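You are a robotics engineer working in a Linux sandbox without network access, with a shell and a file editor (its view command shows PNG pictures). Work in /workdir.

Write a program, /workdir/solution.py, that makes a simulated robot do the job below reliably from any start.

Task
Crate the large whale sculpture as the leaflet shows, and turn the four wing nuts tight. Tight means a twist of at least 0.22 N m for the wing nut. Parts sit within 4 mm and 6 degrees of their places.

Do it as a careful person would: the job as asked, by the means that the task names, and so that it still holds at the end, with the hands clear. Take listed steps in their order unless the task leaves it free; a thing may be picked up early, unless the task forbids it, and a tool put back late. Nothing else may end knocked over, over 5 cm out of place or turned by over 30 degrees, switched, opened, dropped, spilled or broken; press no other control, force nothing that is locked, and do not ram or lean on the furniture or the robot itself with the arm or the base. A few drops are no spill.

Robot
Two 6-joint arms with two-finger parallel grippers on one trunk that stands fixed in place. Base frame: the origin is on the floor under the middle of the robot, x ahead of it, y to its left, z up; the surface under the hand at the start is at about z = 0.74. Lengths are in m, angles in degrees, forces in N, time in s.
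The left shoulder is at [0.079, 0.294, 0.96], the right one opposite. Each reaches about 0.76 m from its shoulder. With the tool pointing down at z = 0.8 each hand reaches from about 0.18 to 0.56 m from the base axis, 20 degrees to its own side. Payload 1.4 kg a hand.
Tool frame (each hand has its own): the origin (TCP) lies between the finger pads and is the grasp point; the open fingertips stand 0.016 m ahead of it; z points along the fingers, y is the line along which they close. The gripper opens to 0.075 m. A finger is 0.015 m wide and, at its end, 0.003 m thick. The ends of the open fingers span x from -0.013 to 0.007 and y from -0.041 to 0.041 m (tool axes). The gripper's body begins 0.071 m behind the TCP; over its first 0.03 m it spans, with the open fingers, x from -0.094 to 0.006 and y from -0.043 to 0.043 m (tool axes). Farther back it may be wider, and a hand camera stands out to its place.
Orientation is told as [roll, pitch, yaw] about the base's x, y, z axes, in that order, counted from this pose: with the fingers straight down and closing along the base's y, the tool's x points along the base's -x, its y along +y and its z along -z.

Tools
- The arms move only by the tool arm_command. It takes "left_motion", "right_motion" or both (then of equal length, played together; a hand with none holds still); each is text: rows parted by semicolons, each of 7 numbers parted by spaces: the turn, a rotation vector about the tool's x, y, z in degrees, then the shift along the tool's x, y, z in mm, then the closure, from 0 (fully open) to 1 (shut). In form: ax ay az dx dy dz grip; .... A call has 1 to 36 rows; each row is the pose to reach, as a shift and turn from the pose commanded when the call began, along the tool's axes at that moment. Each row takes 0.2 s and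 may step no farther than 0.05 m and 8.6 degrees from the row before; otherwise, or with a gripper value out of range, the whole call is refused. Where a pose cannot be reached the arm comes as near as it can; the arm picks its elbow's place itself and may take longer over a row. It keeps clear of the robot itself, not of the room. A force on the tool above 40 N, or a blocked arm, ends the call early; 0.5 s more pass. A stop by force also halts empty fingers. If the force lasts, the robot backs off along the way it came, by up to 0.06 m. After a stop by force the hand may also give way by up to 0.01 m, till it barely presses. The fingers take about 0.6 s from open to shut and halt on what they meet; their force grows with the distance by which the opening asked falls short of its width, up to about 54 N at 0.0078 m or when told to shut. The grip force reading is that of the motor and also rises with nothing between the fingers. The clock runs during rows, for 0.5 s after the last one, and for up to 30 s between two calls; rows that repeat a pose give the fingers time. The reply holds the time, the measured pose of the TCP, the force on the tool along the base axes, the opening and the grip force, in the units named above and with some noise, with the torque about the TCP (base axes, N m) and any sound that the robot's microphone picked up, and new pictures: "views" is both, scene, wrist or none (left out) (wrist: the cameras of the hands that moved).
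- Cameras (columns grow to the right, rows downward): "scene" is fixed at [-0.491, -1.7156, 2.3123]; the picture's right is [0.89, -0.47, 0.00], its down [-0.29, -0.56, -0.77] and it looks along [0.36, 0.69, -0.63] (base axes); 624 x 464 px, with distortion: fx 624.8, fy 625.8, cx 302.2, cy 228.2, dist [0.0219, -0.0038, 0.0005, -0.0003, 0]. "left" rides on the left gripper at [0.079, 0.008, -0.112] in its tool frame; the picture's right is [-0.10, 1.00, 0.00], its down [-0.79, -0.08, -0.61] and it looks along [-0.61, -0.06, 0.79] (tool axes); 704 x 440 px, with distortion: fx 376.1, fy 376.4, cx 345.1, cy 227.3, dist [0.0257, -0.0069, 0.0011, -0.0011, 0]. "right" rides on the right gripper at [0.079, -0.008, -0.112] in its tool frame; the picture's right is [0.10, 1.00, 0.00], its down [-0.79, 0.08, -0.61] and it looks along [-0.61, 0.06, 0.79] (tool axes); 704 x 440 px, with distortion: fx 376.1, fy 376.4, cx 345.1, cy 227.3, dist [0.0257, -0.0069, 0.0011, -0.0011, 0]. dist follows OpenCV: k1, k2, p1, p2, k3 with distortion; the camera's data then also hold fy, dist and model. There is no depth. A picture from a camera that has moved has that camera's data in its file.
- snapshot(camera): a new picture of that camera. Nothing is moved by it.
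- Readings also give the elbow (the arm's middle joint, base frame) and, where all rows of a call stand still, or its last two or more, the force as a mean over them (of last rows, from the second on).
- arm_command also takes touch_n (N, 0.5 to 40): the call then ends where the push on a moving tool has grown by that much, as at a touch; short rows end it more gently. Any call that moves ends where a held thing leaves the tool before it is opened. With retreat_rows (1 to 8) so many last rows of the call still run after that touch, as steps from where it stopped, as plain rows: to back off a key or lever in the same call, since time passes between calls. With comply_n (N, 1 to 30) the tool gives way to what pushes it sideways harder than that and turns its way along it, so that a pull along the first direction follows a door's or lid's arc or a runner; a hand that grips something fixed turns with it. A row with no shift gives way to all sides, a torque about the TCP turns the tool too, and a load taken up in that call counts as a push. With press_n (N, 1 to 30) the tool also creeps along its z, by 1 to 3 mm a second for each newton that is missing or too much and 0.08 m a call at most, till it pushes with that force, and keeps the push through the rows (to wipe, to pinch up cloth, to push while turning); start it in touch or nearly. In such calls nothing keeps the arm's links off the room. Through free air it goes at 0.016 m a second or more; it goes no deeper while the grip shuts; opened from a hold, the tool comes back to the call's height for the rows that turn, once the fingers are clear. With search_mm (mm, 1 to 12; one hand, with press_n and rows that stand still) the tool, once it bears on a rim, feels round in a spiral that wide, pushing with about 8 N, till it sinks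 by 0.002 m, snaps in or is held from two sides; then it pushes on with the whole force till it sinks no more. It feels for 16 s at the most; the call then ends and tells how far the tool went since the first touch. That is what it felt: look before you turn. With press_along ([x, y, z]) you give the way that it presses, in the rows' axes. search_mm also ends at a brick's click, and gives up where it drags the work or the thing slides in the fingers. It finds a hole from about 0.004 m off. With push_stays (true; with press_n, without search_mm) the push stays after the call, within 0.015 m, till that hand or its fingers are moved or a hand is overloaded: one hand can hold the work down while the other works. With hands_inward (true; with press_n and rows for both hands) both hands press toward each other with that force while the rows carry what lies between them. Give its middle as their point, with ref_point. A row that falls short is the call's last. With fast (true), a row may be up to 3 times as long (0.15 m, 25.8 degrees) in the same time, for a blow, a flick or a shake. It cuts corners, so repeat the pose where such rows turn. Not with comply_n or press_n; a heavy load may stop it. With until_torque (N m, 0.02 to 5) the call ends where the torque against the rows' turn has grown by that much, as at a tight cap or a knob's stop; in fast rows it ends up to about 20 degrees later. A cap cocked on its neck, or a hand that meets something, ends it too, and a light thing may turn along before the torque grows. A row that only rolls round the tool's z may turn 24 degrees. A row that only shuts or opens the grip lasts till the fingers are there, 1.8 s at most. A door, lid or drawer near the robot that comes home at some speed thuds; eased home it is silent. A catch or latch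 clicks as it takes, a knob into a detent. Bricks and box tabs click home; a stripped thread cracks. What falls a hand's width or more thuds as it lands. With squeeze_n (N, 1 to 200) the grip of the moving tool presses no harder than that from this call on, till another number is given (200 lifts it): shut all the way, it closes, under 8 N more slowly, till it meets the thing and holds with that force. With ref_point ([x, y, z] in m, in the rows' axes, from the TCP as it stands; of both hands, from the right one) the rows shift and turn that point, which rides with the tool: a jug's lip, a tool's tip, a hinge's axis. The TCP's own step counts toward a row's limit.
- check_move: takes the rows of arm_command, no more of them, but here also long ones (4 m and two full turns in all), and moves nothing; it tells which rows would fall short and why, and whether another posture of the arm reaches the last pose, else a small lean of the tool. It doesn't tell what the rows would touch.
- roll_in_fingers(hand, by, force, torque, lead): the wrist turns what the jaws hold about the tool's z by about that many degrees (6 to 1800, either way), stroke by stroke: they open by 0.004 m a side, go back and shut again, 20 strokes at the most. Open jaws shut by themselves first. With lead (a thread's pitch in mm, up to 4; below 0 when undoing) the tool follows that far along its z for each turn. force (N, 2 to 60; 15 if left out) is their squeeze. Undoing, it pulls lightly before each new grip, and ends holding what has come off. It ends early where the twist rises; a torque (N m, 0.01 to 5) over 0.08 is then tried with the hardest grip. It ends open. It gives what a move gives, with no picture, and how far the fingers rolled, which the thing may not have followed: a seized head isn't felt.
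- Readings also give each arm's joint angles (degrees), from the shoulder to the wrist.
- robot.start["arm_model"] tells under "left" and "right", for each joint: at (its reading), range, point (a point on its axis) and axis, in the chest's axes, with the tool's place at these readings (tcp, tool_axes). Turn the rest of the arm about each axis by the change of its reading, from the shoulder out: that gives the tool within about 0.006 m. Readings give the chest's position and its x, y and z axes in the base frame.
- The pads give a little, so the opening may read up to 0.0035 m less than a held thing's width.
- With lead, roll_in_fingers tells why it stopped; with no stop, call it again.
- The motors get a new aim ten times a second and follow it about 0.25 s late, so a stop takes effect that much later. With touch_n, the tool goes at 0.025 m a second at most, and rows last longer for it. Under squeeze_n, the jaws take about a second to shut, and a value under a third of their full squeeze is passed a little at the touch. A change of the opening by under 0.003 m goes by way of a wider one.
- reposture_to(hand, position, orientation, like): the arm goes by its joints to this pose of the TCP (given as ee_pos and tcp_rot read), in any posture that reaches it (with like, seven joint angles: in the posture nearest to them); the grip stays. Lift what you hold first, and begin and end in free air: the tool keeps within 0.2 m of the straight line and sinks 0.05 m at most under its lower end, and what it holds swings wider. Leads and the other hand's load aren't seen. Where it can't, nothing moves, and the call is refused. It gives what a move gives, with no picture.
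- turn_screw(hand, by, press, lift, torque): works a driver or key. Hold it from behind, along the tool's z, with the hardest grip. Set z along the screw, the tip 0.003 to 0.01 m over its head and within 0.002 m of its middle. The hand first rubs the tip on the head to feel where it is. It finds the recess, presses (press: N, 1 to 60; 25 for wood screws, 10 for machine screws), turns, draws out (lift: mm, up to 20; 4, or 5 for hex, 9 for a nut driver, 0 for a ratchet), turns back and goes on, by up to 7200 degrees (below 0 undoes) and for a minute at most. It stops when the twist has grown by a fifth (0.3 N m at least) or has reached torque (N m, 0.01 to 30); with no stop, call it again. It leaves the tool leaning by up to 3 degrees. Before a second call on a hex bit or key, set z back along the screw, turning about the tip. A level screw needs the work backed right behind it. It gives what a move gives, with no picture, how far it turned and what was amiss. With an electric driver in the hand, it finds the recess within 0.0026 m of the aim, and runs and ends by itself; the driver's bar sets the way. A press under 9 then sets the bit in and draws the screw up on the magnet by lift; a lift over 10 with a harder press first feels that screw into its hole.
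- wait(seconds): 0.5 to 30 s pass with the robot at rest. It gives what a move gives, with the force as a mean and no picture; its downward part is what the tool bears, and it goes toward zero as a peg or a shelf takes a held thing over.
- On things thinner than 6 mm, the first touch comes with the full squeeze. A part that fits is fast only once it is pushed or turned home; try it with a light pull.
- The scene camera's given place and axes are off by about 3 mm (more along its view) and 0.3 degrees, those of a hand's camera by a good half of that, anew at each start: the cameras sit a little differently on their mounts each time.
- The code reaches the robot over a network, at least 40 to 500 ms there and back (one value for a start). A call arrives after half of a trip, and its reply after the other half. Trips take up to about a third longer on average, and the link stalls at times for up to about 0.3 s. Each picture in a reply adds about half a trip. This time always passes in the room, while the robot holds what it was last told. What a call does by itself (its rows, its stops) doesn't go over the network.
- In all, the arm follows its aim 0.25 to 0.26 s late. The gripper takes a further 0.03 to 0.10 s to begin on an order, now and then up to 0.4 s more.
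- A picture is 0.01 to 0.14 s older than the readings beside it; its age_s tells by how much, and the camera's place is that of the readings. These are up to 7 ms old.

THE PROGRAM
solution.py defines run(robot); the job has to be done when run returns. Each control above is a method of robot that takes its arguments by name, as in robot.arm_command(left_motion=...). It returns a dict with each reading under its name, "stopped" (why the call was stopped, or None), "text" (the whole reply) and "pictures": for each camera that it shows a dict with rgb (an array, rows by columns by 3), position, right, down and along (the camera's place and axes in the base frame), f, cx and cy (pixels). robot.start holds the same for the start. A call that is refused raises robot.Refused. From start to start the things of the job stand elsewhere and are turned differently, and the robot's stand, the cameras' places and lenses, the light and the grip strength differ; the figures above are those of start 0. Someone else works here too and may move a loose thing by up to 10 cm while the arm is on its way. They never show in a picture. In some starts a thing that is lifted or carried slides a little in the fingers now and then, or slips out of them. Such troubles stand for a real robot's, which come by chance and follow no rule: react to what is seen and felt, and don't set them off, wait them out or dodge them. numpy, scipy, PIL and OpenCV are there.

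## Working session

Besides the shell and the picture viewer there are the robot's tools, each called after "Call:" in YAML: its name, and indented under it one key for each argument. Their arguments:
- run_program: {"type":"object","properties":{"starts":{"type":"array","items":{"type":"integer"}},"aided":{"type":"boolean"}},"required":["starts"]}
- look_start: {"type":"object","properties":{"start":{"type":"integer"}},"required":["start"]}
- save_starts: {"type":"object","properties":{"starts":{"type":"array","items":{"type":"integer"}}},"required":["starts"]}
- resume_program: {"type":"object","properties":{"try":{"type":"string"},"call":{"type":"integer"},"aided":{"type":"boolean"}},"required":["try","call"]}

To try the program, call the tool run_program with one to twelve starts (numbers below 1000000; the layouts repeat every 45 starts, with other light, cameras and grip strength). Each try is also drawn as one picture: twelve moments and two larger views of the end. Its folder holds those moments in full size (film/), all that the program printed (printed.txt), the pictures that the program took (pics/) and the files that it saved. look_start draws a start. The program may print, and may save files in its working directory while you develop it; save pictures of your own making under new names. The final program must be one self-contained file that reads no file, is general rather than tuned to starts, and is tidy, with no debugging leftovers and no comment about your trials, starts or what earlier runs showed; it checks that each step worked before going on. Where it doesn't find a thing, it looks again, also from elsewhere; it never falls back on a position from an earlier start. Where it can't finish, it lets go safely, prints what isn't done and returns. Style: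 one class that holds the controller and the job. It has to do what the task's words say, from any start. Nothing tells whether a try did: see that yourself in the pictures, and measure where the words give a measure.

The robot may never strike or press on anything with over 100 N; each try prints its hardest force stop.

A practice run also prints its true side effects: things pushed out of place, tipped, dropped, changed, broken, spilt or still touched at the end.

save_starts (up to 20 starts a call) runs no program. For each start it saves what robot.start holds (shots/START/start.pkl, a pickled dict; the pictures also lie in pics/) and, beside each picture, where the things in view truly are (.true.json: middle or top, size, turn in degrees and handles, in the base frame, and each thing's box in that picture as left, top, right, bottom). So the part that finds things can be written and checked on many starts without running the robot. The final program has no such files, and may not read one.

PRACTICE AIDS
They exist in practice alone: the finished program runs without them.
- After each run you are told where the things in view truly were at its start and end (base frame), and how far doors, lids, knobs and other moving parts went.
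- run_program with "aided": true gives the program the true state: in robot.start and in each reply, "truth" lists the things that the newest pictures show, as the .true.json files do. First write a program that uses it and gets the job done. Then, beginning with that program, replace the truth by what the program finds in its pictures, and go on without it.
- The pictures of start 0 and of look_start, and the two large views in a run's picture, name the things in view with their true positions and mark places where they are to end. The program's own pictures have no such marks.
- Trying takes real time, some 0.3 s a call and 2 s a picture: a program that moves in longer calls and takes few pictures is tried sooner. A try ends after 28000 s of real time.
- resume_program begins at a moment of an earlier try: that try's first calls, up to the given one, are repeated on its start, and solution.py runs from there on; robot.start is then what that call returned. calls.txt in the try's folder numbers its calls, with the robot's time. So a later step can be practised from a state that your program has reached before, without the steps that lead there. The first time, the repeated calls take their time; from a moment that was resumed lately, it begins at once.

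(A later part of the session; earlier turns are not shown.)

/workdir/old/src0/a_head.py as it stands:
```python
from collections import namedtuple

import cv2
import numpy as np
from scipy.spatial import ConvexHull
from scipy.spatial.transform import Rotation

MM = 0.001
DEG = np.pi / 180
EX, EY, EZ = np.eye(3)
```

```bash
cd /workdir; ls; wc -l src/*.py *.py; cat src/a_head.py src/b_geom.py src/c_shape.py src/d_parts.py
```

```text
__pycache__
ba.py
calfit.py
dev.py
explib.py
harness.py
kin.py
old
pics
replay.py
runs
shots
show.py
sim.py
solution.py
src
start0
t_b.py
t_c.py
t_d.py
t_d2.py
t_f.py
t_l.py
t_m.py
t_n.py
t_n2.py
t_q.py
t_r.py
t_s.py
t_w.py
t_w2.py
t_x.py
t_y.py
t_z.py
tmp
tools_lay.py
tools_sheet.py
    18 src/a_head.py
   104 src/b_geom.py
   149 src/c_shape.py
   194 src/d_parts.py
   167 src/e_view.py
   152 src/f_arm.py
   685 src/g_job.py
   173 src/h_plan.py
   228 src/i_carry.py
    37 ba.py
    85 calfit.py
    52 dev.py
    44 explib.py
    73 harness.py
    45 kin.py
    38 replay.py
    29 show.py
    58 sim.py
    16 solution.py
    15 t_b.py
    21 t_c.py
    16 t_d.py
    12 t_d2.py
    33 t_f.py
    23 t_l.py
    15 t_m.py
    13 t_n.py
    27 t_n2.py
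     5 t_q.py
     9 t_r.py
    17 t_s.py
    18 t_w.py
    36 t_w2.py
     5 t_x.py
    15 t_y.py
    36 t_z.py
    17 tools_lay.py
    12 tools_sheet.py
  2692 total
"""Crates the large whale sculpture: cradles, whale, posts, two rounds of slats, lid and four wing nuts.

All poses are 4 x 4 matrices in the crate's frame, whose origin is the middle of the base's top face. The arms' readings
are some degrees off, so one Kalman filter estimates their errors together with the poses of the things, from the edges
of each thing's model fitted to the hand cameras' pictures.
"""
from types import SimpleNamespace as Record

import cv2
import numpy as np
from scipy.optimize import linear_sum_assignment
from scipy.spatial import ConvexHull
from scipy.spatial.distance import cdist
from scipy.spatial.transform import Rotation

MM = 0.001
DEG = np.pi / 180
EX, EY, EZ = np.eye(3)


# ---------------------------------------------------------------- rigid poses

def among(item, items):
    return any(item is other for other in items)


def unit(v):
    v = np.asarray(v, float)
    return v / np.maximum(np.linalg.norm(v, axis=-1, keepdims=True), 1e-12)


def norm(v):
    return np.linalg.norm(v, axis=-1)


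def wrap(angle, period=2 * np.pi):
    return (angle + period / 2) % period - period / 2


def turn(vector):
    vector = np.asarray(vector, float)
    return cv2.Rodrigues(vector)[0] if vector.ndim == 1 else Rotation.from_rotvec(vector).as_matrix()


def rotvec(R):
    return Rotation.from_matrix(R).as_rotvec()


def pose(p=(0, 0, 0), R=np.eye(3)):
    p = np.asarray(p, float)
    T = np.zeros(np.broadcast_shapes(p.shape[:-1], R.shape[:-2]) + (4, 4))
    T[..., :3, :3], T[..., :3, 3], T[..., 3, 3] = R, p, 1
    return T


def flat(x, y, z, yaw=0.0):
    """An upright pose from millimetres and degrees."""
    return pose(np.array([x, y, z]) * MM, turn(EZ * yaw * DEG))


def inv(T):
    R = np.swapaxes(T[..., :3, :3], -1, -2)
    return pose(-(R @ T[..., :3, 3:])[..., 0], R)


def apply(T, points):
    points = np.asarray(points, float)
    if points.ndim == 1:
        return T[..., :3, :3] @ points + T[..., :3, 3]
    return points @ np.swapaxes(T[..., :3, :3], -1, -2) + T[..., None, :3, 3]


def shifted(T, d):
    return pose(T[..., :3, 3] + d, T[..., :3, :3])


def swung(T, vector, point):
    """T turned by a rotation vector about a point."""
    return pose(point, turn(vector)) @ shifted(T, -np.asarray(point))


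def nudge(T, d):
    """T moved by d = (shift, rotation vector) in its own axes."""
    return T @ pose(d[..., :3], turn(d[..., 3:]))


def offset(A, B):
    """The d for which nudge(A, d) is B."""
    D = inv(A) @ B
    return np.concatenate([D[..., :3, 3], rotvec(D[..., :3, :3])], -1)


def adjoint(T):
    """Takes a small nudge in the axes of T to the same motion in the axes that T is given in."""
    A = np.zeros((6, 6))
    A[:3, :3] = A[3:, 3:] = T[:3, :3]
    A[:3, 3:] = np.cross(T[:3, 3], T[:3, :3].T).T
    return A


def yaw_of(T):
    return np.arctan2(T[..., 1, 0], T[..., 0, 0])


def spread(shift_mm, turn_deg, axes=np.eye(3)):
    """Covariance of a nudge from its standard deviations along the columns of axes."""
    A = np.kron(np.eye(2), axes) * np.r_[np.ones(3) * shift_mm * MM, np.ones(3) * turn_deg * DEG]
    return A @ A.T


def grid(area, pitch, level):
    """Points on a level that fill the area between two corners."""
    return np.stack(np.meshgrid(*[np.arange(a, b, pitch) for a, b in np.transpose(area)], [level]), -1).reshape(-1, 3)


def varied(poses, costs, count):
    """The indices of the cheapest poses that differ well from one another."""
    costs, chosen = costs.copy(), []
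    while len(chosen) < count and np.isfinite(costs.min()):
        chosen.append(costs.argmin())
        costs[norm(offset(poses[chosen[-1]], poses) / np.repeat([0.02, 14 * DEG], 3)) < 1] = np.inf
    return chosen


# ---------------------------------------------------------------- shapes: edges to see and convex solids to avoid

def rectangle(w, h, x=0.0, y=0.0):
    return np.array([(-w, -h), (w, -h), (w, h), (-w, h)]) / 2 + (x, y)


def circle(radius, x=0.0, y=0.0, n=12):
    a = np.arange(n) * 2 * np.pi / n
    return np.c_[np.cos(a), np.sin(a)] * radius * (1 + 0.66 * (1 / np.cos(np.pi / n) - 1)) + (x, y)


def edge(a, b, n1, n2):
    """A straight edge, in millimetres, between faces with the normals n1 and n2."""
    return [("edge", np.array([a, b, unit(n1), unit(n2)], float))]


def rim(outline, z, up=1, hollow=False):
    """The edges round a level face, or round a hole in it; the outline runs anticlockwise."""
    return [piece for a, b in zip(outline, np.roll(outline, -1, 0))
            for piece in edge((*a, z), (*b, z), EZ * up, EZ * up if hollow else (b[1] - a[1], a[0] - b[0], 0))]


def prism(outline, z0, z1, bevel=0.0):
    outline = np.asarray(outline, float)
    along = unit(np.roll(outline, -1, 0) - outline)
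    sides = np.c_[along[:, 1], -along[:, 0], np.zeros(len(along))]
    pieces = rim(outline, z0 + bevel, -1) + rim(outline, z1 - bevel)
    for k, p in enumerate(outline):
        if np.cross(sides[k - 1], sides[k])[2] > 0.55:
            pieces += edge((*p, z0 + 1), (*p, z1 - 1), sides[k - 1], sides[k])
    return pieces


def pocket(outline, depth):
    floor = []
    for a, b in zip(outline, np.roll(outline, -1, 0)):
        wall = unit([a[1] - b[1], b[0] - a[0], 0]) - 0.45 * EZ
        floor += edge((*a, -depth), (*b, -depth), wall, wall)
    return rim(outline, 0, hollow=True) + floor


def tube(*stations):
    """A round body through stations (x, y, z, radius); its outline depends on the view."""
    return [("tube", np.array([a, b], float)) for a, b in zip(stations, stations[1:])]


def solid(corners):
    return [("solid", np.array(corners, float))]


def block(outline, z0, z1):
    return solid([(*p, z) for p in outline for z in (z0, z1)])


def moved(pieces, T):
    result = []
    for kind, data in pieces:
        data, places = data.copy(), 2 if kind == "edge" else len(data)
        data[:, :3] = data[:, :3] @ T[:3, :3].T
        data[:places, :3] += T[:3, 3] / MM
        result.append((kind, data))
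    return result


def stood_up(pieces):
    """Pieces drawn in the xy plane, turned into the xz plane."""
    return moved(pieces, pose(R=turn(EX * np.pi / 2)))


def make_shape(pieces, pitch, wide=1.0):
    """Samples the pieces every pitch millimetres into arrays in metres; its tubes are so much wider along y."""
    edges, tubes, planes, corners = [np.zeros((0, 12))], [np.zeros((0, 9))], [], []
    for kind, data in pieces:
        if kind == "solid":
            planes.append(np.unique(ConvexHull(data * MM).equations.round(6), axis=0))
            corners.append(data * MM)
            continue
        step = data[1] - data[0]
        n = max(1, round(norm(step) / pitch))
        line = (data[0] + np.outer((np.arange(n) + 0.5) / n, step)) * MM
        if kind == "edge":
            edges.append(np.c_[line, np.tile(np.r_[unit(step), data[2], data[3]], (n, 1))])
        else:
            tubes += [np.c_[line, np.tile(np.r_[unit(step[:3]), step[3] / norm(step[:3]), side], (n, 1))]
                      for side in (1, -1)]
    most = max(len(p) for p in planes)
    low, high = np.vstack(corners).min(0), np.vstack(corners).max(0)
    shape = Record(edges=np.vstack(edges), tubes=np.vstack(tubes), corners=corners, middle=(low + high) / 2,
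                   half=(high - low) / 2, pitch=pitch, stretch=np.array([1, wide, 1]),
                   planes=np.array([p[np.arange(most) % len(p)] for p in planes]))
    trial = np.random.default_rng(0).uniform(low, high, (1500, 3))
    shape.core = trial[distance(shape, trial) < -1.2 * MM][:24]
    return shape


def outline(shape, eye, every=1):
    """Points and tangents of the shape's edges, and which of them face each eye; all in the shape's frame."""
    E, U, eye = shape.edges[::every], shape.tubes[::every | 1], eye[..., None, :]
    ray = unit(eye - E[:, :3])
    facing = np.maximum((ray * E[:, 6:9]).sum(-1), (ray * E[:, 9:12]).sum(-1)) > 0.08
    points, tangents = np.broadcast_to(E[:, :3], ray.shape), np.broadcast_to(E[:, 3:6], ray.shape)
    if not len(U):
        return points, tangents, facing
    ray = unit(eye / shape.stretch - U[:, :3])
    across = U[:, 4:7] - ray * (ray * U[:, 4:7]).sum(-1, keepdims=True)
    lean = np.clip(U[:, 7] / np.maximum(norm(across), 0.02), -1, 1)[..., None]
    normal = U[:, 8:] * np.sqrt(1 - lean ** 2) * np.cross(ray, unit(across)) - lean * unit(across)
    return (np.concatenate([points, (U[:, :3] + U[:, 3:4] * normal) * shape.stretch], -2),
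            np.concatenate([tangents, np.cross(ray, normal) * shape.stretch], -2),
            np.concatenate([facing, np.abs(lean[..., 0]) < 1], -1))


def distance(shape, points):
    """A lower bound of each point's distance from the shape, below zero inside it."""
    planes = shape.planes.reshape(-1, 4).astype(np.float32)
    heights = planes[:, :3] @ points.reshape(-1, 3).T.astype(np.float32) + planes[:, 3:]
    return heights.reshape(*shape.planes.shape[:2], -1).max(1).min(0).reshape(points.shape[:-1])


def gaps_to(scenery, middles, radii, most):
    """The gap, up to most, between each ball and the nearest of some [(shape, pose)]."""
    points, radii = np.ascontiguousarray(middles.reshape(-1, 3).T), np.broadcast_to(radii, middles.shape[:-1]).ravel()
    gaps, low, high = np.full(len(radii), most), (points - radii).min(1), (points + radii).max(1)
    for shape, T in scenery:
        middle, half = apply(T, shape.middle), np.abs(T[:3, :3]) @ shape.half + most
        if (middle + half > low).all() and (middle - half < high).all():
            local = T[:3, :3].T @ (points - middle[:, None])
            near = np.flatnonzero((np.abs(local) - shape.half[:, None]).max(0) - radii < gaps)
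            if len(near):
                gaps[near] = np.minimum(gaps[near], distance(shape, local[:, near].T + shape.middle) - radii[near])
    return gaps.reshape(middles.shape[:-1])


def hidden(shape, eye, points):
    """Which points lie behind the shape; all in the shape's frame."""
    length = norm(points - eye)
    rays = (points - eye) / length[:, None]
    depth, radius = rays @ (shape.middle - eye), norm(shape.half)
    near = np.flatnonzero((np.sum((shape.middle - eye) ** 2) - depth ** 2 < radius ** 2) & (depth - radius < length))
    result = np.zeros(len(points), bool)
    if len(near):
        slope = np.tensordot(rays[near], shape.planes[..., :3], (1, 2)) + 1e-12
        t = -(shape.planes[..., :3] @ eye + shape.planes[..., 3] + 0.4 * MM) / slope
        enter = np.maximum(np.where(slope < 0, t, -np.inf).max(2), 0)
        leave = np.minimum(np.where(slope > 0, t, np.inf).min(2), length[near, None])
        result[near] = (enter < leave).any(1)
    return result


# ---------------------------------------------------------------- the kit (millimetres)

TABLE = -25.7
RODS = [(x, y) for x in (63, -63) for y in (118, -118)]
ROD_TOP = 111.5
SLOTS = (22.0, -64.0)
SUNK = -4.8                 # the floor of the slots and sockets
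POST_TOP = SUNK + 95
LID_TOP = POST_TOP + 9.5
RACK_FLOOR = 6.0


def base_shape():
    plate = rectangle(168, 278)
    pieces = prism(plate, -11, 0) + block(plate, TABLE, SUNK - 1) + block(rectangle(206, 290), TABLE, -14)
    for x, y in RODS:
        pieces += pocket(rectangle(29.2, 29.2, x, y), -SUNK) + block(circle(2.7, x, y, 6), SUNK, ROD_TOP)
        pieces += tube((x, y, 0, 2.8), (x, y, 85, 2.8)) + tube((x, y, 88, 2.95), (x, y, 109, 2.95))
        pieces += rim(circle(2.2, x, y, 6), ROD_TOP, hollow=True)
    for y in SLOTS:
        pieces += pocket(rectangle(59, 17.2, 0, y), -SUNK)
    return make_shape(pieces, 3.5)


def post_shape():
    """Its grooves face +x and +y."""
    a, g, d = 14, 4.5, 7.5
    section = [(-a, -a), (a, -a), (a, -g), (d, -g), (d, g), (a, g), (a, a), (g, a), (g, d), (-g, d), (-g, a), (-a, a)]
    pieces = prism(section, 0, 95, 1.0) + rim(circle(3.5), 95, 1, True) + rim(circle(3.5), 0, -1, True)
    for x0, y0, x1, y1 in ((-a, -a, d, d), (0, -a, a, -g), (-a, 0, -g, a), (g, g, a, a)):
        pieces += block([(x0, y0), (x1, y0), (x1, y1), (x0, y1)], 0.5, 94.5)
    return make_shape(pieces, 2.5)


def cradle_shape():
    pieces = prism([(-28.7, 0.3), (28.7, 0.3), (28.7, 35.3), (22.6, 35.3), (0, 17.6), (-22.6, 35.3), (-28.7, 35.3)], -7.8, 7.8)
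    for s in (1, -1):
        pieces += block([(-s, 0), (29 * s, 0), (29 * s, 35.5), (22.6 * s, 35.5), (-s, 17)], -8, 8)
    return make_shape(stood_up(pieces), 2.0)


def slat_pieces(length):
    a, e = length / 2, length / 2 - 13.8
    half = [(e, 4.5), (e, 0.3), (a, 0.3), (a, 43.7), (e, 43.7), (e, 39.5)]
    pieces = prism(half + [(-x, z) for x, z in half[::-1]], -4, 4) + block(rectangle(length, 35, 0, 22), -4, 4)
    for s in (1, -1):
        pieces += block(rectangle(a - e, 44, s * (a + e) / 2, 22), -4, 4)
    return stood_up(pieces)


def rack_places():
    return [flat(0, 34 * (k - 1.5), RACK_FLOOR) for k in range(4)]


def rack_shape(length, filled):
    pieces = prism(rectangle(length, 136), 0, 16.5) + block(rectangle(length, 136), 0, 16.2)
    for place in rack_places() if filled else ():
        pieces += moved(slat_pieces(length), place)
    return make_shape(pieces, 4.0)


def lid_shape():
    top, bar = LID_TOP - POST_TOP, rectangle(21.2, 130)
    pieces = prism(rectangle(272, 162), 0, top) + prism(bar, top, 30.5) + block(bar, top, 31)
    pieces += block(rectangle(272, 40), 0, top)
    for s in (1, -1):
        pieces += rim(rectangle(192, 21, 0, 30.5 * s), top, hollow=True)
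        pieces += block(rectangle(272, 40, 0, 61 * s), 0, top) + block(rectangle(40, 162, 116 * s), 0, top)
        for r in (1, -1):
            pieces += rim(circle(3.85, 118 * s, 63 * r, 8), top, hollow=True)
    return make_shape(pieces, 4.0)


def nut_shape():
    wing = np.array([(7.6, 2.5), (13.2, 4.8), (17.8, 11), (17.5, 16.3), (14.6, 18.3), (9.3, 16.1), (6.5, 9)])
    pieces = tube((0, 0, 0.5, 7.9), (0, 0, 8.3, 7.8)) + block(circle(7.7, n=10), 0, 8.8) + rim(circle(3.4), 8.8, hollow=True)
    pieces += rim(circle(7.7, n=16), 8.8) + rim(circle(7.8, n=16), 0, -1) + rim(circle(3.4), 0, -1, True)
    for yaw in (0, 180):
        pieces += moved(stood_up(prism(wing, -1.7, 1.7) + block(wing, -1.8, 1.8)), flat(0, 0, 0, yaw))
    return make_shape(pieces, 1.5)


def whale_shape():
    """Its head points along +x."""
    wide = 1.11
    body = [(-54, 28.8, 3.5), (-44, 24.6, 5.5), (-32, 21.2, 8.5), (-18, 20, 12.2), (0, 20.6, 16.8), (20, 20.1, 19.7),
            (40, 20.2, 19.9), (54, 19, 18.9), (66, 17.7, 14.4), (74, 17.6, 10), (79, 18, 5.8)]
    fins = [[(50.7, 23, 12.1), (43.9, 35.6, 8.2), (33.6, 42.8, 6), (9.2, 51.2, 2.3), (20.2, 36.2, 4.2), (30.5, 22, 12.7)],
            [(-51.8, 5, 28.1), (-62.5, 22.2, 30.3), (-80.6, 38, 33.2), (-76.3, 18.8, 31.7), (-70.5, 0, 31.6)]]
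    pieces = tube(*[(x, 0, z, r) for x, z, r in body])
    rings = [[(x, y * wide, z + up) for y, up in circle(0.95 * r, n=10)] for x, z, r in [*body[::2], (83, 18, 2)]]
    for a, b in zip(rings, rings[1:]):
        pieces += solid(a + b)
    for fin in fins:
        for s in (1, -1):
            points = np.array(fin, float) * (1, s, 1)
            pieces += [piece for a, b in zip(points, points[1:]) for piece in edge(a, b, EZ, -EZ)]
            pieces += solid(np.vstack([points + 0.3 * EZ, points - 0.3 * EZ]))
    return make_shape(pieces, 3.0, wide)


def hold(point, axis, width, cost, depth=5.0):
    """A way to pinch a part: the point lies between the pads, depth ahead of the TCP, and the fingers close along axis."""
    return Record(point=np.array(point, float), axis=unit(axis), width=width, cost=cost, pad=np.array([depth / 4 - 4, 0, depth]))


def make_part(name, shape, colour, holds=(), twins=(), lying=(), period=180, guises=(0,), skews=(), weight=0.0):
    """twins: axes of half turns that leave it the same; lying: turns that bring it to its other ways of resting;
    guises: yaws at which it looks much the same; skews: turns that the closing fingers may give it."""
    corners = np.vstack(shape.corners)
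    rests = [pose()] + [pose(-np.r_[(R @ shape.middle)[:2], (corners @ R.T)[:, 2].min()], R)
                        for R in (turn(np.array(v) * DEG) for v in lying)]
    grasps = []
    for h in holds:
        middles, radii = spread_hand(hand_balls(0), (h.width + 3) * MM)
        for y in (h.axis, -h.axis):
            z = turn(np.outer(np.arange(0, 360, 6) * DEG, y)) @ unit(np.cross(y, np.cross(y, EZ)))
            R = np.stack([np.cross(y, z), np.broadcast_to(y, z.shape), z], -1)
            G = pose((h.point - R @ h.pad) * MM, R)
            grasps += [(T, h.point * MM, h.width * MM, h.cost) for T in G[(distance(shape, apply(G, middles)) > radii).all(1)]]
    grasps, pinches, widths, costs = map(np.array, zip(*grasps)) if grasps else [()] * 4
    return Record(name=name, shape=shape, colour=colour, rests=rests, period=period * DEG, weight=weight,
                  twins=[pose()] + [swung(pose(), unit(axis) * np.pi, shape.middle) for axis in twins],
                  guises=[flat(0, 0, 0, yaw) for yaw in guises], grasps=grasps, pinches=pinches, widths=widths, costs=costs,
                  skews=[np.zeros(3)] + [np.array(skew) * sign * DEG for skew in skews for sign in (1, -1)])


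def make_kit():
    kit = Record(base=make_part("base", base_shape(), "wood"))
    kit.cradle = make_part(
        "cradle", cradle_shape(), "grey", twins=[EZ], lying=[(90, 0, 0), (0, 90, 0), (180, 0, 0)],
        skews=[EZ * 12, EZ * 24, EZ * 36],
        holds=[hold((0, 0, 14), EY, 16, 0), hold((0, 0, 24), EX, 58, 0.5), hold((0, 0, 29), EX, 58, 2, 11),
               *[hold((x, 0, 22), EY, 16, 0.4) for x in (17, -17)], *[hold((x, 0, 28), EY, 16, 2, 11) for x in (24, -24)]])
    kit.whale = make_part(
        "whale", whale_shape(), "red", period=360, weight=1.0, skews=[EZ * 12, EZ * 24],
        holds=[hold((x, 0, 23), turn(EX * roll) @ EY, 44, abs(x - 24) / 20 + 4 * abs(roll))
               for x in (14, 24, 34) for roll in (0, 0.2, -0.2, 0.4, -0.4)])
    kit.post = make_part(
        "post", post_shape(), "wood", period=360, guises=(0, 90, 180, 270), twins=[(1, 1, 0)], lying=[(90, 0, 0)], weight=0.4,
        skews=[EZ * 12, EZ * 24],
        holds=[hold((0, 0, z), axis, 28, abs(z - 47.5) / 80) for z in (12, 30, 47.5, 65, 83) for axis in (EX, EY)])
    kit.racks = {}
    for name, length, along in (("long", 220, (0, 25, -25, 50, -50)), ("short", 110, (0, 12, -12, 24, -24))):
        setattr(kit, name, make_part(
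            name + " slat", make_shape(slat_pieces(length), 3.0), "wood", twins=[EZ, EX, EY], lying=[(90, 0, 0)],
            weight=length / 500, holds=[hold((x, 0, z), EY, 8, (x / 35) ** 2) for x in along for z in (30, 14)]))
        kit.racks[name] = [make_part(name + " rack", rack_shape(length, filled), "wood") for filled in (True, False)]
    kit.lid = make_part(
        "lid", lid_shape(), "wood", twins=[EZ], weight=2.0, skews=[EY * 6, EY * 12],
        holds=[hold((0, y, 23), EX, 21, abs(y) / 10) for y in (0, 12, -12)])
    kit.nut = make_part(
        "nut", nut_shape(), "grey", twins=[EZ], skews=[EZ * 15, EZ * 30],
        holds=[hold((0, 0, 6), EY, 16, 0, 11.5), hold((0, 0, 13), EX, 35.6, 1, 9)])
    return kit


def make_steps(kit):
    """The leaflet's steps, each a list of seats. rise: how far above its seat a part meets the crate;
    drops: from how far above it the part may be left to slide home."""
    def seat(part, x, y, z, yaw, mouth, drops=(0,)):
        return Record(part=part, T=flat(x, y, z, yaw), rise=(mouth - z) * MM, drops=np.array(drops) * MM, thing=None)

    def slats(z):
        drops = (0, 10, 20, 30) if z else (0, 15, 30, 45, 60, 72)
        return ([seat(kit.long, x, 0, z, 90, POST_TOP, drops) for x in (63, -63)]
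                + [seat(kit.short, 0, y, z, 0, POST_TOP, drops) for y in (118, -118)])

    return {"cradles": [seat(kit.cradle, 0, y, SUNK, 0, 0) for y in SLOTS],
            "whale": [seat(kit.whale, 0, 0, 15, -90, 32)],
            "posts": [seat(kit.post, x, y, SUNK, yaw, ROD_TOP) for (x, y), yaw in zip(RODS, (180, 90, 270, 0))],
            "lower slats": slats(0), "upper slats": slats(44),
            "lid": [seat(kit.lid, 0, 0, POST_TOP, 90, ROD_TOP)],
            "wing nuts": [seat(kit.nut, x, y, ROD_TOP - 2, 0, ROD_TOP) for x, y in RODS]}


def stand_shape():
    """The robot's own platform, the arms' feet and the mast, in the robot's frame."""
    pieces = block(rectangle(300, 846, 13), 785, 878) + block(circle(60, -60, n=6), 878, 1600)
    for y in (300, -300):
        pieces += block(circle(70, 55, y, 8), 878, 1020)
    return make_shape(pieces, 10.0)


def room_shape():
    """What stands round the work: the wall on the left and the leaflet with the box beside it."""
    leaflet = solid([(x, y, z) for y in (-260, 270) for x, z in ((252, TABLE), (397, 235), (480, TABLE))])
    return make_shape(leaflet + block(rectangle(1500, 100, 0, 650), -300, 900)
                      + block(rectangle(200, 340, 420, 430), TABLE, 90), 10.0)


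PLATE_POINTS = np.array([(x, y, 0) for x in (-70, -25, 25, 70) for y in (-125, -80, -25, 45, 90, 125)]) * MM
```

```bash
cd /workdir; cat src/e_view.py src/f_arm.py
```

```text
# ---------------------------------------------------------------- pictures and the fitting of shapes to them

def make_view(picture):
    """A picture with its lens; T is to hold the camera's pose and free is 0 where the robot is in the way."""
    rgb = np.ascontiguousarray(picture["rgb"])
    free = np.zeros(rgb.shape[:2], np.uint8)
    free[3:-3, 3:-3] = 1
    return Record(f=np.array([picture["f"], picture.get("fy", picture["f"])]), c=np.array([picture["cx"], picture["cy"]]),
                  dist=np.array(picture.get("dist", np.zeros(5)), float), free=free, slopes={}, T=np.eye(4),
                  smooth=cv2.GaussianBlur(rgb.astype(np.float32), (0, 0), 0.7))


def pixels(view, points):
    """Pixels of points given in the camera's frame."""
    z = np.maximum(points[..., 2], 1e-3)
    x, y = np.clip(points[..., 0] / z, -1.6, 1.6), np.clip(points[..., 1] / z, -1.6, 1.6)
    k1, k2, p1, p2, k3 = view.dist
    r2 = x * x + y * y
    k = 1 + r2 * (k1 + r2 * (k2 + r2 * k3))
    return np.stack([x * k + 2 * p1 * x * y + p2 * (r2 + 2 * x * x),
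                     y * k + p1 * (r2 + 2 * y * y) + 2 * p2 * x * y], -1) * view.f + view.c


def project(view, points):
    return pixels(view, apply(inv(view.T), points))


def cells(view, uv):
    """Row and column of the nearest pixel, which is on the border for all that lies outside."""
    h, w = view.free.shape
    return np.clip(uv[..., 1] + 0.5, 0, h - 1).astype(int), np.clip(uv[..., 0] + 0.5, 0, w - 1).astype(int)


def sample(image, uv):
    """The image's values between its pixels; uv has two leading axes."""
    return cv2.remap(image, uv.astype(np.float32), None, cv2.INTER_LINEAR)


def silhouette(view, bodies, grow=0):
    """The mask of the convex hulls of some sets of points."""
    mask = np.zeros_like(view.free)
    for corners in bodies:
        corners = apply(inv(view.T), corners)
        if (corners[:, 2] > 0.015).all():
            cv2.fillConvexPoly(mask, cv2.convexHull(pixels(view, corners).round().astype(np.int32)), 1)
    return cv2.dilate(mask, cv2.getStructuringElement(cv2.MORPH_ELLIPSE, (2 * grow + 1, 2 * grow + 1)))


def visible_edges(view, shape, T, others=()):
    """The points and tangents, in the shape's frame, of the edges that neither it nor others [(shape, pose)] hide."""
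    points, tangents, keep = outline(shape, apply(inv(T), view.T[:3, 3]))
    keep = keep & (view.free[cells(view, project(view, apply(T, points)))] > 0)
    points, tangents = points[keep], tangents[keep]
    for other, P in [(shape, T), *others]:
        keep = ~hidden(other, apply(inv(P), view.T[:3, 3]), apply(inv(P) @ T, points))
        points, tangents = points[keep], tangents[keep]
    return points, tangents


def trace(view, points, tangents, T):
    """Pixels and unit normals in the picture of edge points in the frame T, and how long 1 mm of edge looks."""
    C = inv(view.T) @ T
    uv = pixels(view, apply(C, points))
    along = pixels(view, apply(C, points + tangents * MM)) - uv
    return uv, unit(along[..., ::-1] * (1, -1)), norm(along)


def slope_map(view, blur):
    """Edge strength from 0 to 255 for eight directions, each widened by blur pixels."""
    if blur not in view.slopes:
        image = np.sqrt(view.smooth + 4)
        gx, gy = (cv2.Sobel(image, -1, *d, scale=1 / 8) for d in ((1, 0), (0, 1)))
        xx, xy, yy = (cv2.transform(a * b, np.ones((1, 3))) for a, b in ((gx, gx), (gx, gy), (gy, gy)))
        size = np.sqrt((xx - yy) ** 2 + 4 * xy ** 2) + 1e-9
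        strength = 255 * size / (size + 0.04) * view.free
        kernel = cv2.getStructuringElement(cv2.MORPH_ELLIPSE, (2 * blur - 1, 2 * blur - 1))
        maps = []
        for a in np.arange(8) * np.pi / 4:
            match = np.maximum(((xx - yy) * float(np.cos(a)) + 2 * xy * float(np.sin(a))) / size, 0) ** 2
            match = cv2.dilate((match * match * strength).astype(np.uint8), kernel)
            maps.append(cv2.GaussianBlur(match, (0, 0), 0.3 + 0.6 * blur))
        view.slopes[blur] = np.stack(maps)
    return view.slopes[blur]


def edge_support(view, shape, tries, blur, mask=None, most=120):
    """For each pose in tries, the summed strength of the shape's edges and their number, as parts of all its edges."""
    every = max(1, (len(shape.edges) + len(shape.tubes)) // most)
    mask, strength, number = view.free if mask is None else mask, [], []
    for T in np.array_split(tries, 1 + len(tries) // 1000):
        points, tangents, facing = outline(shape, apply(inv(T), view.T[:3, 3]), every)
        uv, normals, _ = trace(view, points, tangents, T)
        direction = np.round(np.arctan2(normals[..., 1], normals[..., 0]) * 8 / np.pi).astype(int) % 8
        row, column = cells(view, uv)
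        seen = facing & (mask[row, column] > 0)
        total = np.maximum(facing.sum(1), 1)
        strength.append((slope_map(view, blur)[direction, row, column] * seen).sum(1) / 255 / total)
        number.append(seen.sum(1) / total)
    return np.concatenate(strength), np.concatenate(number)


def climb(score, T, cov, blurs, count=250):
    """Random search round T, from coarse to fine, for the pose with the best score(tries, blur)."""
    rng, best = np.random.default_rng(0), 0.0
    for blur in blurs:
        steps = rng.standard_normal((count, 6)) @ np.linalg.cholesky(cov + 1e-14 * np.eye(6)).T
        steps[0] = 0
        scores = score(nudge(T, steps), blur)
        elite = steps[np.argsort(-scores)[:count // 12]]
        T, best, cov = nudge(T, elite[0]), scores.max(), 0.6 * np.cov(elite.T) + 0.12 * cov
    return T, best


def nearest_edges(view, uv, normals, reach):
    """For each pixel, the offset along its normal of the most fitting edge, and that edge's weight."""
    steps = np.arange(-reach - 1.5, reach + 1.6, 0.5)
    line = uv[:, None] + normals[:, None] * steps[:, None]
    side = normals[:, None, ::-1] * (1, -1)
    profile = sum(sample(view.smooth, line + k * side) for k in (-1.2, 0, 1.2)) / 3
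    slope = norm(profile[:, 2:] - profile[:, :-2])
    strength = slope[:, 1:-1] * 10 / np.sqrt(profile[:, 2:-2].mean(2) + 10)
    peak = (slope[:, 1:-1] >= slope[:, :-2]) & (slope[:, 1:-1] > slope[:, 2:])
    weight = peak * view.free[cells(view, line[:, 2:-2])] * strength ** 2 / (strength ** 2 + 36)
    best, k = (weight * np.exp(-(steps[2:-2] / reach) ** 2)).argmax(1), np.arange(len(uv))
    a, b, c = slope[k, best], slope[k, best + 1], slope[k, best + 2]
    return steps[best + 2] + 0.25 * (a - c) / np.minimum(a - 2 * b + c, -1e-6) * peak[k, best], weight[k, best]


def pixel_jacobian(view, points, normals, T):
    """How far the pixels of points in the frame T move along their normals as T is nudged."""
    C = inv(view.T) @ T
    X = apply(C, points)
    g = np.c_[normals * view.f, -(normals * view.f * X[:, :2]).sum(1) / X[:, 2]] / X[:, 2:] @ C[:3, :3]
    return np.c_[g, np.cross(points, g)]


def fit_shape(views, shape, T, cov, others=(), reaches=(5, 3, 2, 2), start=None):
    """Fits the shape's pose to pictures; cov is how far T may be off. share is the part of the edges that was found."""
    prior, now = np.linalg.inv(cov), T if start is None else start
    for reach in reaches:
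        matches = []
        for view in views:
            points, tangents = visible_edges(view, shape, now, others)
            if len(points) >= 6:
                uv, normals, length = trace(view, points, tangents, now)
                gap, weight = nearest_edges(view, uv, normals, reach)
                size = np.minimum(length * shape.pitch / 4, 1)
                matches.append((view, points, normals, uv + normals * gap[:, None], weight, size))
        if not matches:
            return Record(T=T, info=np.zeros((6, 6)), share=0.0, seen=0.0)
        weight, size = (np.concatenate([m[k] for m in matches]) for k in (4, 5))
        for _ in range(4):
            miss = np.concatenate([((found - project(v, apply(now, p))) * n).sum(1) for v, p, n, found, *_ in matches])
            J = np.vstack([pixel_jacobian(v, p, n, now) for v, p, n, *_ in matches])
            w = size * weight / (1 + (miss / (0.3 * reach)) ** 2) ** 2
            info = J.T @ (J * w[:, None])
            now = nudge(now, np.linalg.solve(info + prior, J.T @ (w * miss) - prior @ offset(T, now)))
    good = (np.abs(miss) < 1.2) * np.minimum(weight * 2, 1)
    return Record(T=now, info=info, share=(good * size).sum() / size.sum(), seen=size.sum())


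def tints(view):
    """Red and blue against green, as logarithms, and the brightness."""
    image = np.log(cv2.GaussianBlur(view.smooth, (0, 0), 1.0) + 6)
    return image[..., 0] - image[..., 1], image[..., 2] - image[..., 1], image[..., 1]


# ---------------------------------------------------------------- the arms

LIMITS = np.radians([[-142, 167], [-82, 112], [32, 169], [-82, 82], [8, 172], [-115, 115]]).T   # where it follows truly
FRICTION = np.radians([0.24, 0.55, 0.30, 0.22, 0.25, 0.25])      # how far a moving joint trails its aim
STIFFNESS = np.array([80.0, 80.0, 80.0, 12.0, 10.0, 10.0])       # N m a radian
# An arm's errors, as (expected, standard deviation): each joint's offset, a share that changes from posture to posture,
# its play, its give per N m and its play under weight; then the nudge of the arm's root and that of its tool.
ERRORS = [(np.zeros(6), np.radians([1.0, 1.0, 1.0, 3.0, 3.0, 3.0])),
          (np.zeros(6), np.radians([0.08, 0.08, 0.08, 0.12, 0.12, 0.12])),
          (np.radians([0.11, 0.05, 0.03, 0.03, 0.03, 0.03]), np.radians(np.full(6, 0.04))),
          (np.radians([0.0, 0.04, 0.04, 0.4, 0.3, 0.3]), np.radians([0.001, 0.03, 0.05, 0.15, 0.2, 0.2])),
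          (np.radians([0.0, 0.0, 0.0, 0.1, 0.14, 0.05]), np.radians([0.001, 0.001, 0.001, 0.1, 0.06, 0.06])),
          (np.zeros(6), np.r_[np.array([10, 10, 5]) * MM, np.radians([0.3, 0.3, 0.3])]),
          (np.zeros(6), np.r_[np.full(3, 2.5 * MM), np.radians([0.25, 0.25, 0.25])])]
ARM_STATES = 6 * len(ERRORS)
LOCAL, ROOT, TOOL = slice(6, 12), slice(30, 36), slice(36, 42)


def about(axis, angle):
    T = np.zeros(np.shape(angle) + (4, 4))
    i, j = (axis + 1) % 3, (axis + 2) % 3
    T[..., axis, axis] = T[..., 3, 3] = 1
    T[..., i, i] = T[..., j, j] = np.cos(angle)
    T[..., j, i] = np.sin(angle)
    T[..., i, j] = -T[..., j, i]
    return T


def shoulder(side):
    return np.array([0.06, -0.3 * side, 0.96])


def chain(side, q):
    """The frames after each joint and the tool's, in the robot's frame; side is 1 on the right and -1 on the left."""
    steps = ((shoulder(side), 2, side), ((0.02, 0, 0), 1, 1), ((0, 0, 0.264), 1, 1), ((-0.06, 0, 0.245), 1, 1),
             ((0, 0, 0.074), 0, side), ((0, 0, 0), 1, 1))
    frames = [np.eye(4)]
    for k, (step, axis, sign) in enumerate(steps):
        joint = about(axis, sign * q[..., k])
        joint[..., :3, 3] = step
        frames.append(frames[-1] @ joint)
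    return frames[1:] + [frames[-1] @ pose((0.044, 0.1663 * side, 0), np.array([[1, 0, 0], [0, 0, side], [0, -side, 0]]))]


def joint_axes(side, frames):
    """Each joint's point and direction."""
    axes = [sign * F[..., :3, axis] for F, axis, sign in zip(frames, (2, 1, 1, 1, 0, 1), (side, 1, 1, 1, side, 1))]
    return np.stack([F[..., :3, 3] for F in frames[:6]], -2), np.stack(axes, -2)


def jacobian(side, frames):
    """How the joints nudge the tool, in its own axes."""
    points, axes = joint_axes(side, frames)
    R, p = frames[6][:3, :3], frames[6][:3, 3]
    return np.vstack([(np.cross(axes, p - points) @ R).T, (axes @ R).T])


def joints_for(side, T):
    """The joint angles that put the tool at T; the elbow is straight where T is out of reach."""
    w = apply(T, (-0.044, 0, -0.1663)) - shoulder(side)
    q1 = np.arctan2(w[..., 1], w[..., 0])
    z = (about(2, -q1) @ T)[..., :3, 2]
    q5 = np.arccos(np.clip(side * z[..., 1], -1, 1))
    pitch = wrap(np.arctan2(z[..., 0], z[..., 2]) - np.pi / 2) + np.pi / 2
    out, up = np.hypot(w[..., 0], w[..., 1]) - 0.02 - 0.074 * np.sin(pitch), w[..., 2] - 0.074 * np.cos(pitch)
    upper, fore = 0.264, np.hypot(0.06, 0.245)
    bend = np.arccos(np.clip((out ** 2 + up ** 2 - upper ** 2 - fore ** 2) / (2 * upper * fore), -1, 1))
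    q2 = np.arctan2(out, up) - np.arctan2(fore * np.sin(bend), upper + fore * np.cos(bend))
    q3 = bend + np.arctan2(0.06, 0.245)
    x = (about(0, -side * q5) @ about(1, -pitch) @ about(2, -q1) @ T)[..., :3, 0]
    return np.stack([side * q1, q2, q3, pitch - q2 - q3, q5, np.arctan2(-x[..., 2], x[..., 0])], -1)


def weight_torques(side, frames, load=0.0):
    """The torque on each joint from the arm's own weight and from a load in newtons."""
    points, axes = joint_axes(side, frames)
    links = (points[..., 1:4, :] + points[..., 2:5, :]) / 2
    places = [*np.moveaxis(links, -2, 0), points[..., 4, :], apply(frames[6], (-0.035, 0, -0.1)), frames[6][..., :3, 3]]
    torques = 0
    for place, newtons, last in zip(places, (12.8, 8.8, 4.4, 3.4, 7.8, load), (1, 2, 3, 4, 5, 5)):
        arm = place[..., None, :] - points
        torques = torques + newtons * (arm[..., 0] * axes[..., 1] - arm[..., 1] * axes[..., 0]) * (np.arange(6) <= last)
    return torques


def strain(q, margin=2):
    """How awkward a posture is: infinite beyond the joints' range, and growing toward its ends."""
    room = np.minimum(q - LIMITS[0], LIMITS[1] - q) / DEG
    cost = (np.maximum(1 - room / (10, 10, 18, 7, 30, 10), 0) ** 2).sum(-1)
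    return np.where(room.min(-1) > margin, cost, np.inf)


def finger_bodies(width):
    """The corners of the convex pieces of the fingers and of the gripper's body, in the tool's frame."""
    pieces = ([(6.5, 16, 0, 3), (-5, 16, 0, 3), (-29, -10, 0.5, 7), (7, -10, 0.5, 7)],
              [(7, -10, 0.5, 7), (-29, -10, 0.5, 7), (-55, -36, 1.5, 17), (-55, -61, 2, 25), (8.5, -61, 2, 25), (8, -51, 2, 25)],
              [(-55, -36, 1.5, 17), (-96, -51, 2, 25), (-96, -61, 2, 25), (-55, -61, 2, 25)])
    bodies = [np.array([(x, s * (width / MM / 2 + y), z) for x, z, *faces in piece for y in faces]) * MM
              for piece in pieces for s in (1, -1)]
    return bodies + [np.array([(x, y, z) for x in (7, -97) for y in (-half, half) for z in levels]) * MM
                     for half, levels in ((43, (-71, -86)), (37, (-61, -71)))]


def fingertip_shape():
    """The outline of the open fingers' ends as the hand's camera sees it."""
    pieces = block(rectangle(100, 90, -45), -86, -80)
    for s in (1, -1):
        line = np.array([(7, 44.6, -10), (6.5, 40.3, 16.5), (6.5, 37.5, 16), (-4.5, 37.5, 16), (-27, 37.5, -10)]) * (1, s, 1)
        pieces += [piece for a, b in zip(line, line[1:]) for piece in edge(a, b, EX, -EZ)]
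    return make_shape(pieces, 1.5)


def tool_turn(heading, tilt, yaw=0.0):
    """The tool's axes when it leans by tilt toward the heading and is rolled by yaw; all in degrees."""
    return turn(EZ * heading * DEG) @ turn(EY * -tilt * DEG) @ turn(EZ * yaw * DEG) * (-1, 1, -1)


def lookouts(side):
    """Postures well above the bench from which to search it."""
    poses = [pose(shoulder(side) + (radius, 0, height), tool_turn(0, tilt, yaw)) for radius in (0.26, 0.34, 0.42, 0.5)
             for height in (0.0, 0.07, 0.14) for tilt in (-12, 4, 20, 35) for yaw in (-70, -35, 0, 35, 70)]
    postures = joints_for(side, np.array(poses))
    postures = postures[strain(postures) < 0.3]
    return np.concatenate([postures + np.eye(6)[0] * heading * DEG for heading in range(-60, 70, 14)])


def hand_balls(side):
    """Balls that cover the hand: middle, radius and the finger (1, -1, or 0 for none) that each moves with."""
    balls = []
    for z, edge_x, thick in ((14.4, -6.5, 3.2), (9, -11.5, 4), (2, -18, 5), (-7, -26, 6.5), (-19, -38, 11), (-33, -52, 17),
                             (-48, -80, 24)):
        r = thick / 2
        for x in np.linspace(7 - r, edge_x + r, int((7 - edge_x - thick) / max(4.5, 1.4 * r)) + 2):
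            balls += [(x, s * r, z, r, s) for s in (1, -1)]
    balls += [(x, y, -73, 15, 0) for x in (-4, -30, -57, -84) for y in (-32, -11, 11, 32)]
    balls += [(-46, 0, z, 34, 0) for z in (-110, -145, -180)] + [(x, -4 * side, -119, 8, 0) for x in (0, 20, 40, 58)]
    return np.array(balls + [(83, -8 * side, -118, 17, 0)]) * (MM, MM, MM, MM, 1)


def spread_hand(balls, width):
    """Middles and radii of the hand's balls at an opening."""
    return balls[:, :3] + np.multiply.outer(width, balls[:, 4:] * EY / 2), balls[:, 3]


def arm_balls(side, frames):
    """Middles and radii of balls that cover the wrist and the forearm."""
    elbow, wrist = frames[2][..., :3, 3], frames[3][..., :3, 3]
    middles = [apply(frames[4], (-0.07, 0.0, 0.0)), frames[4][..., :3, 3]]
    middles += [wrist + (elbow - wrist) * k / 4 for k in range(5)]
    return np.stack(middles, -2), np.array([48, 38, 42, 38, 38, 38, 48]) * MM
```

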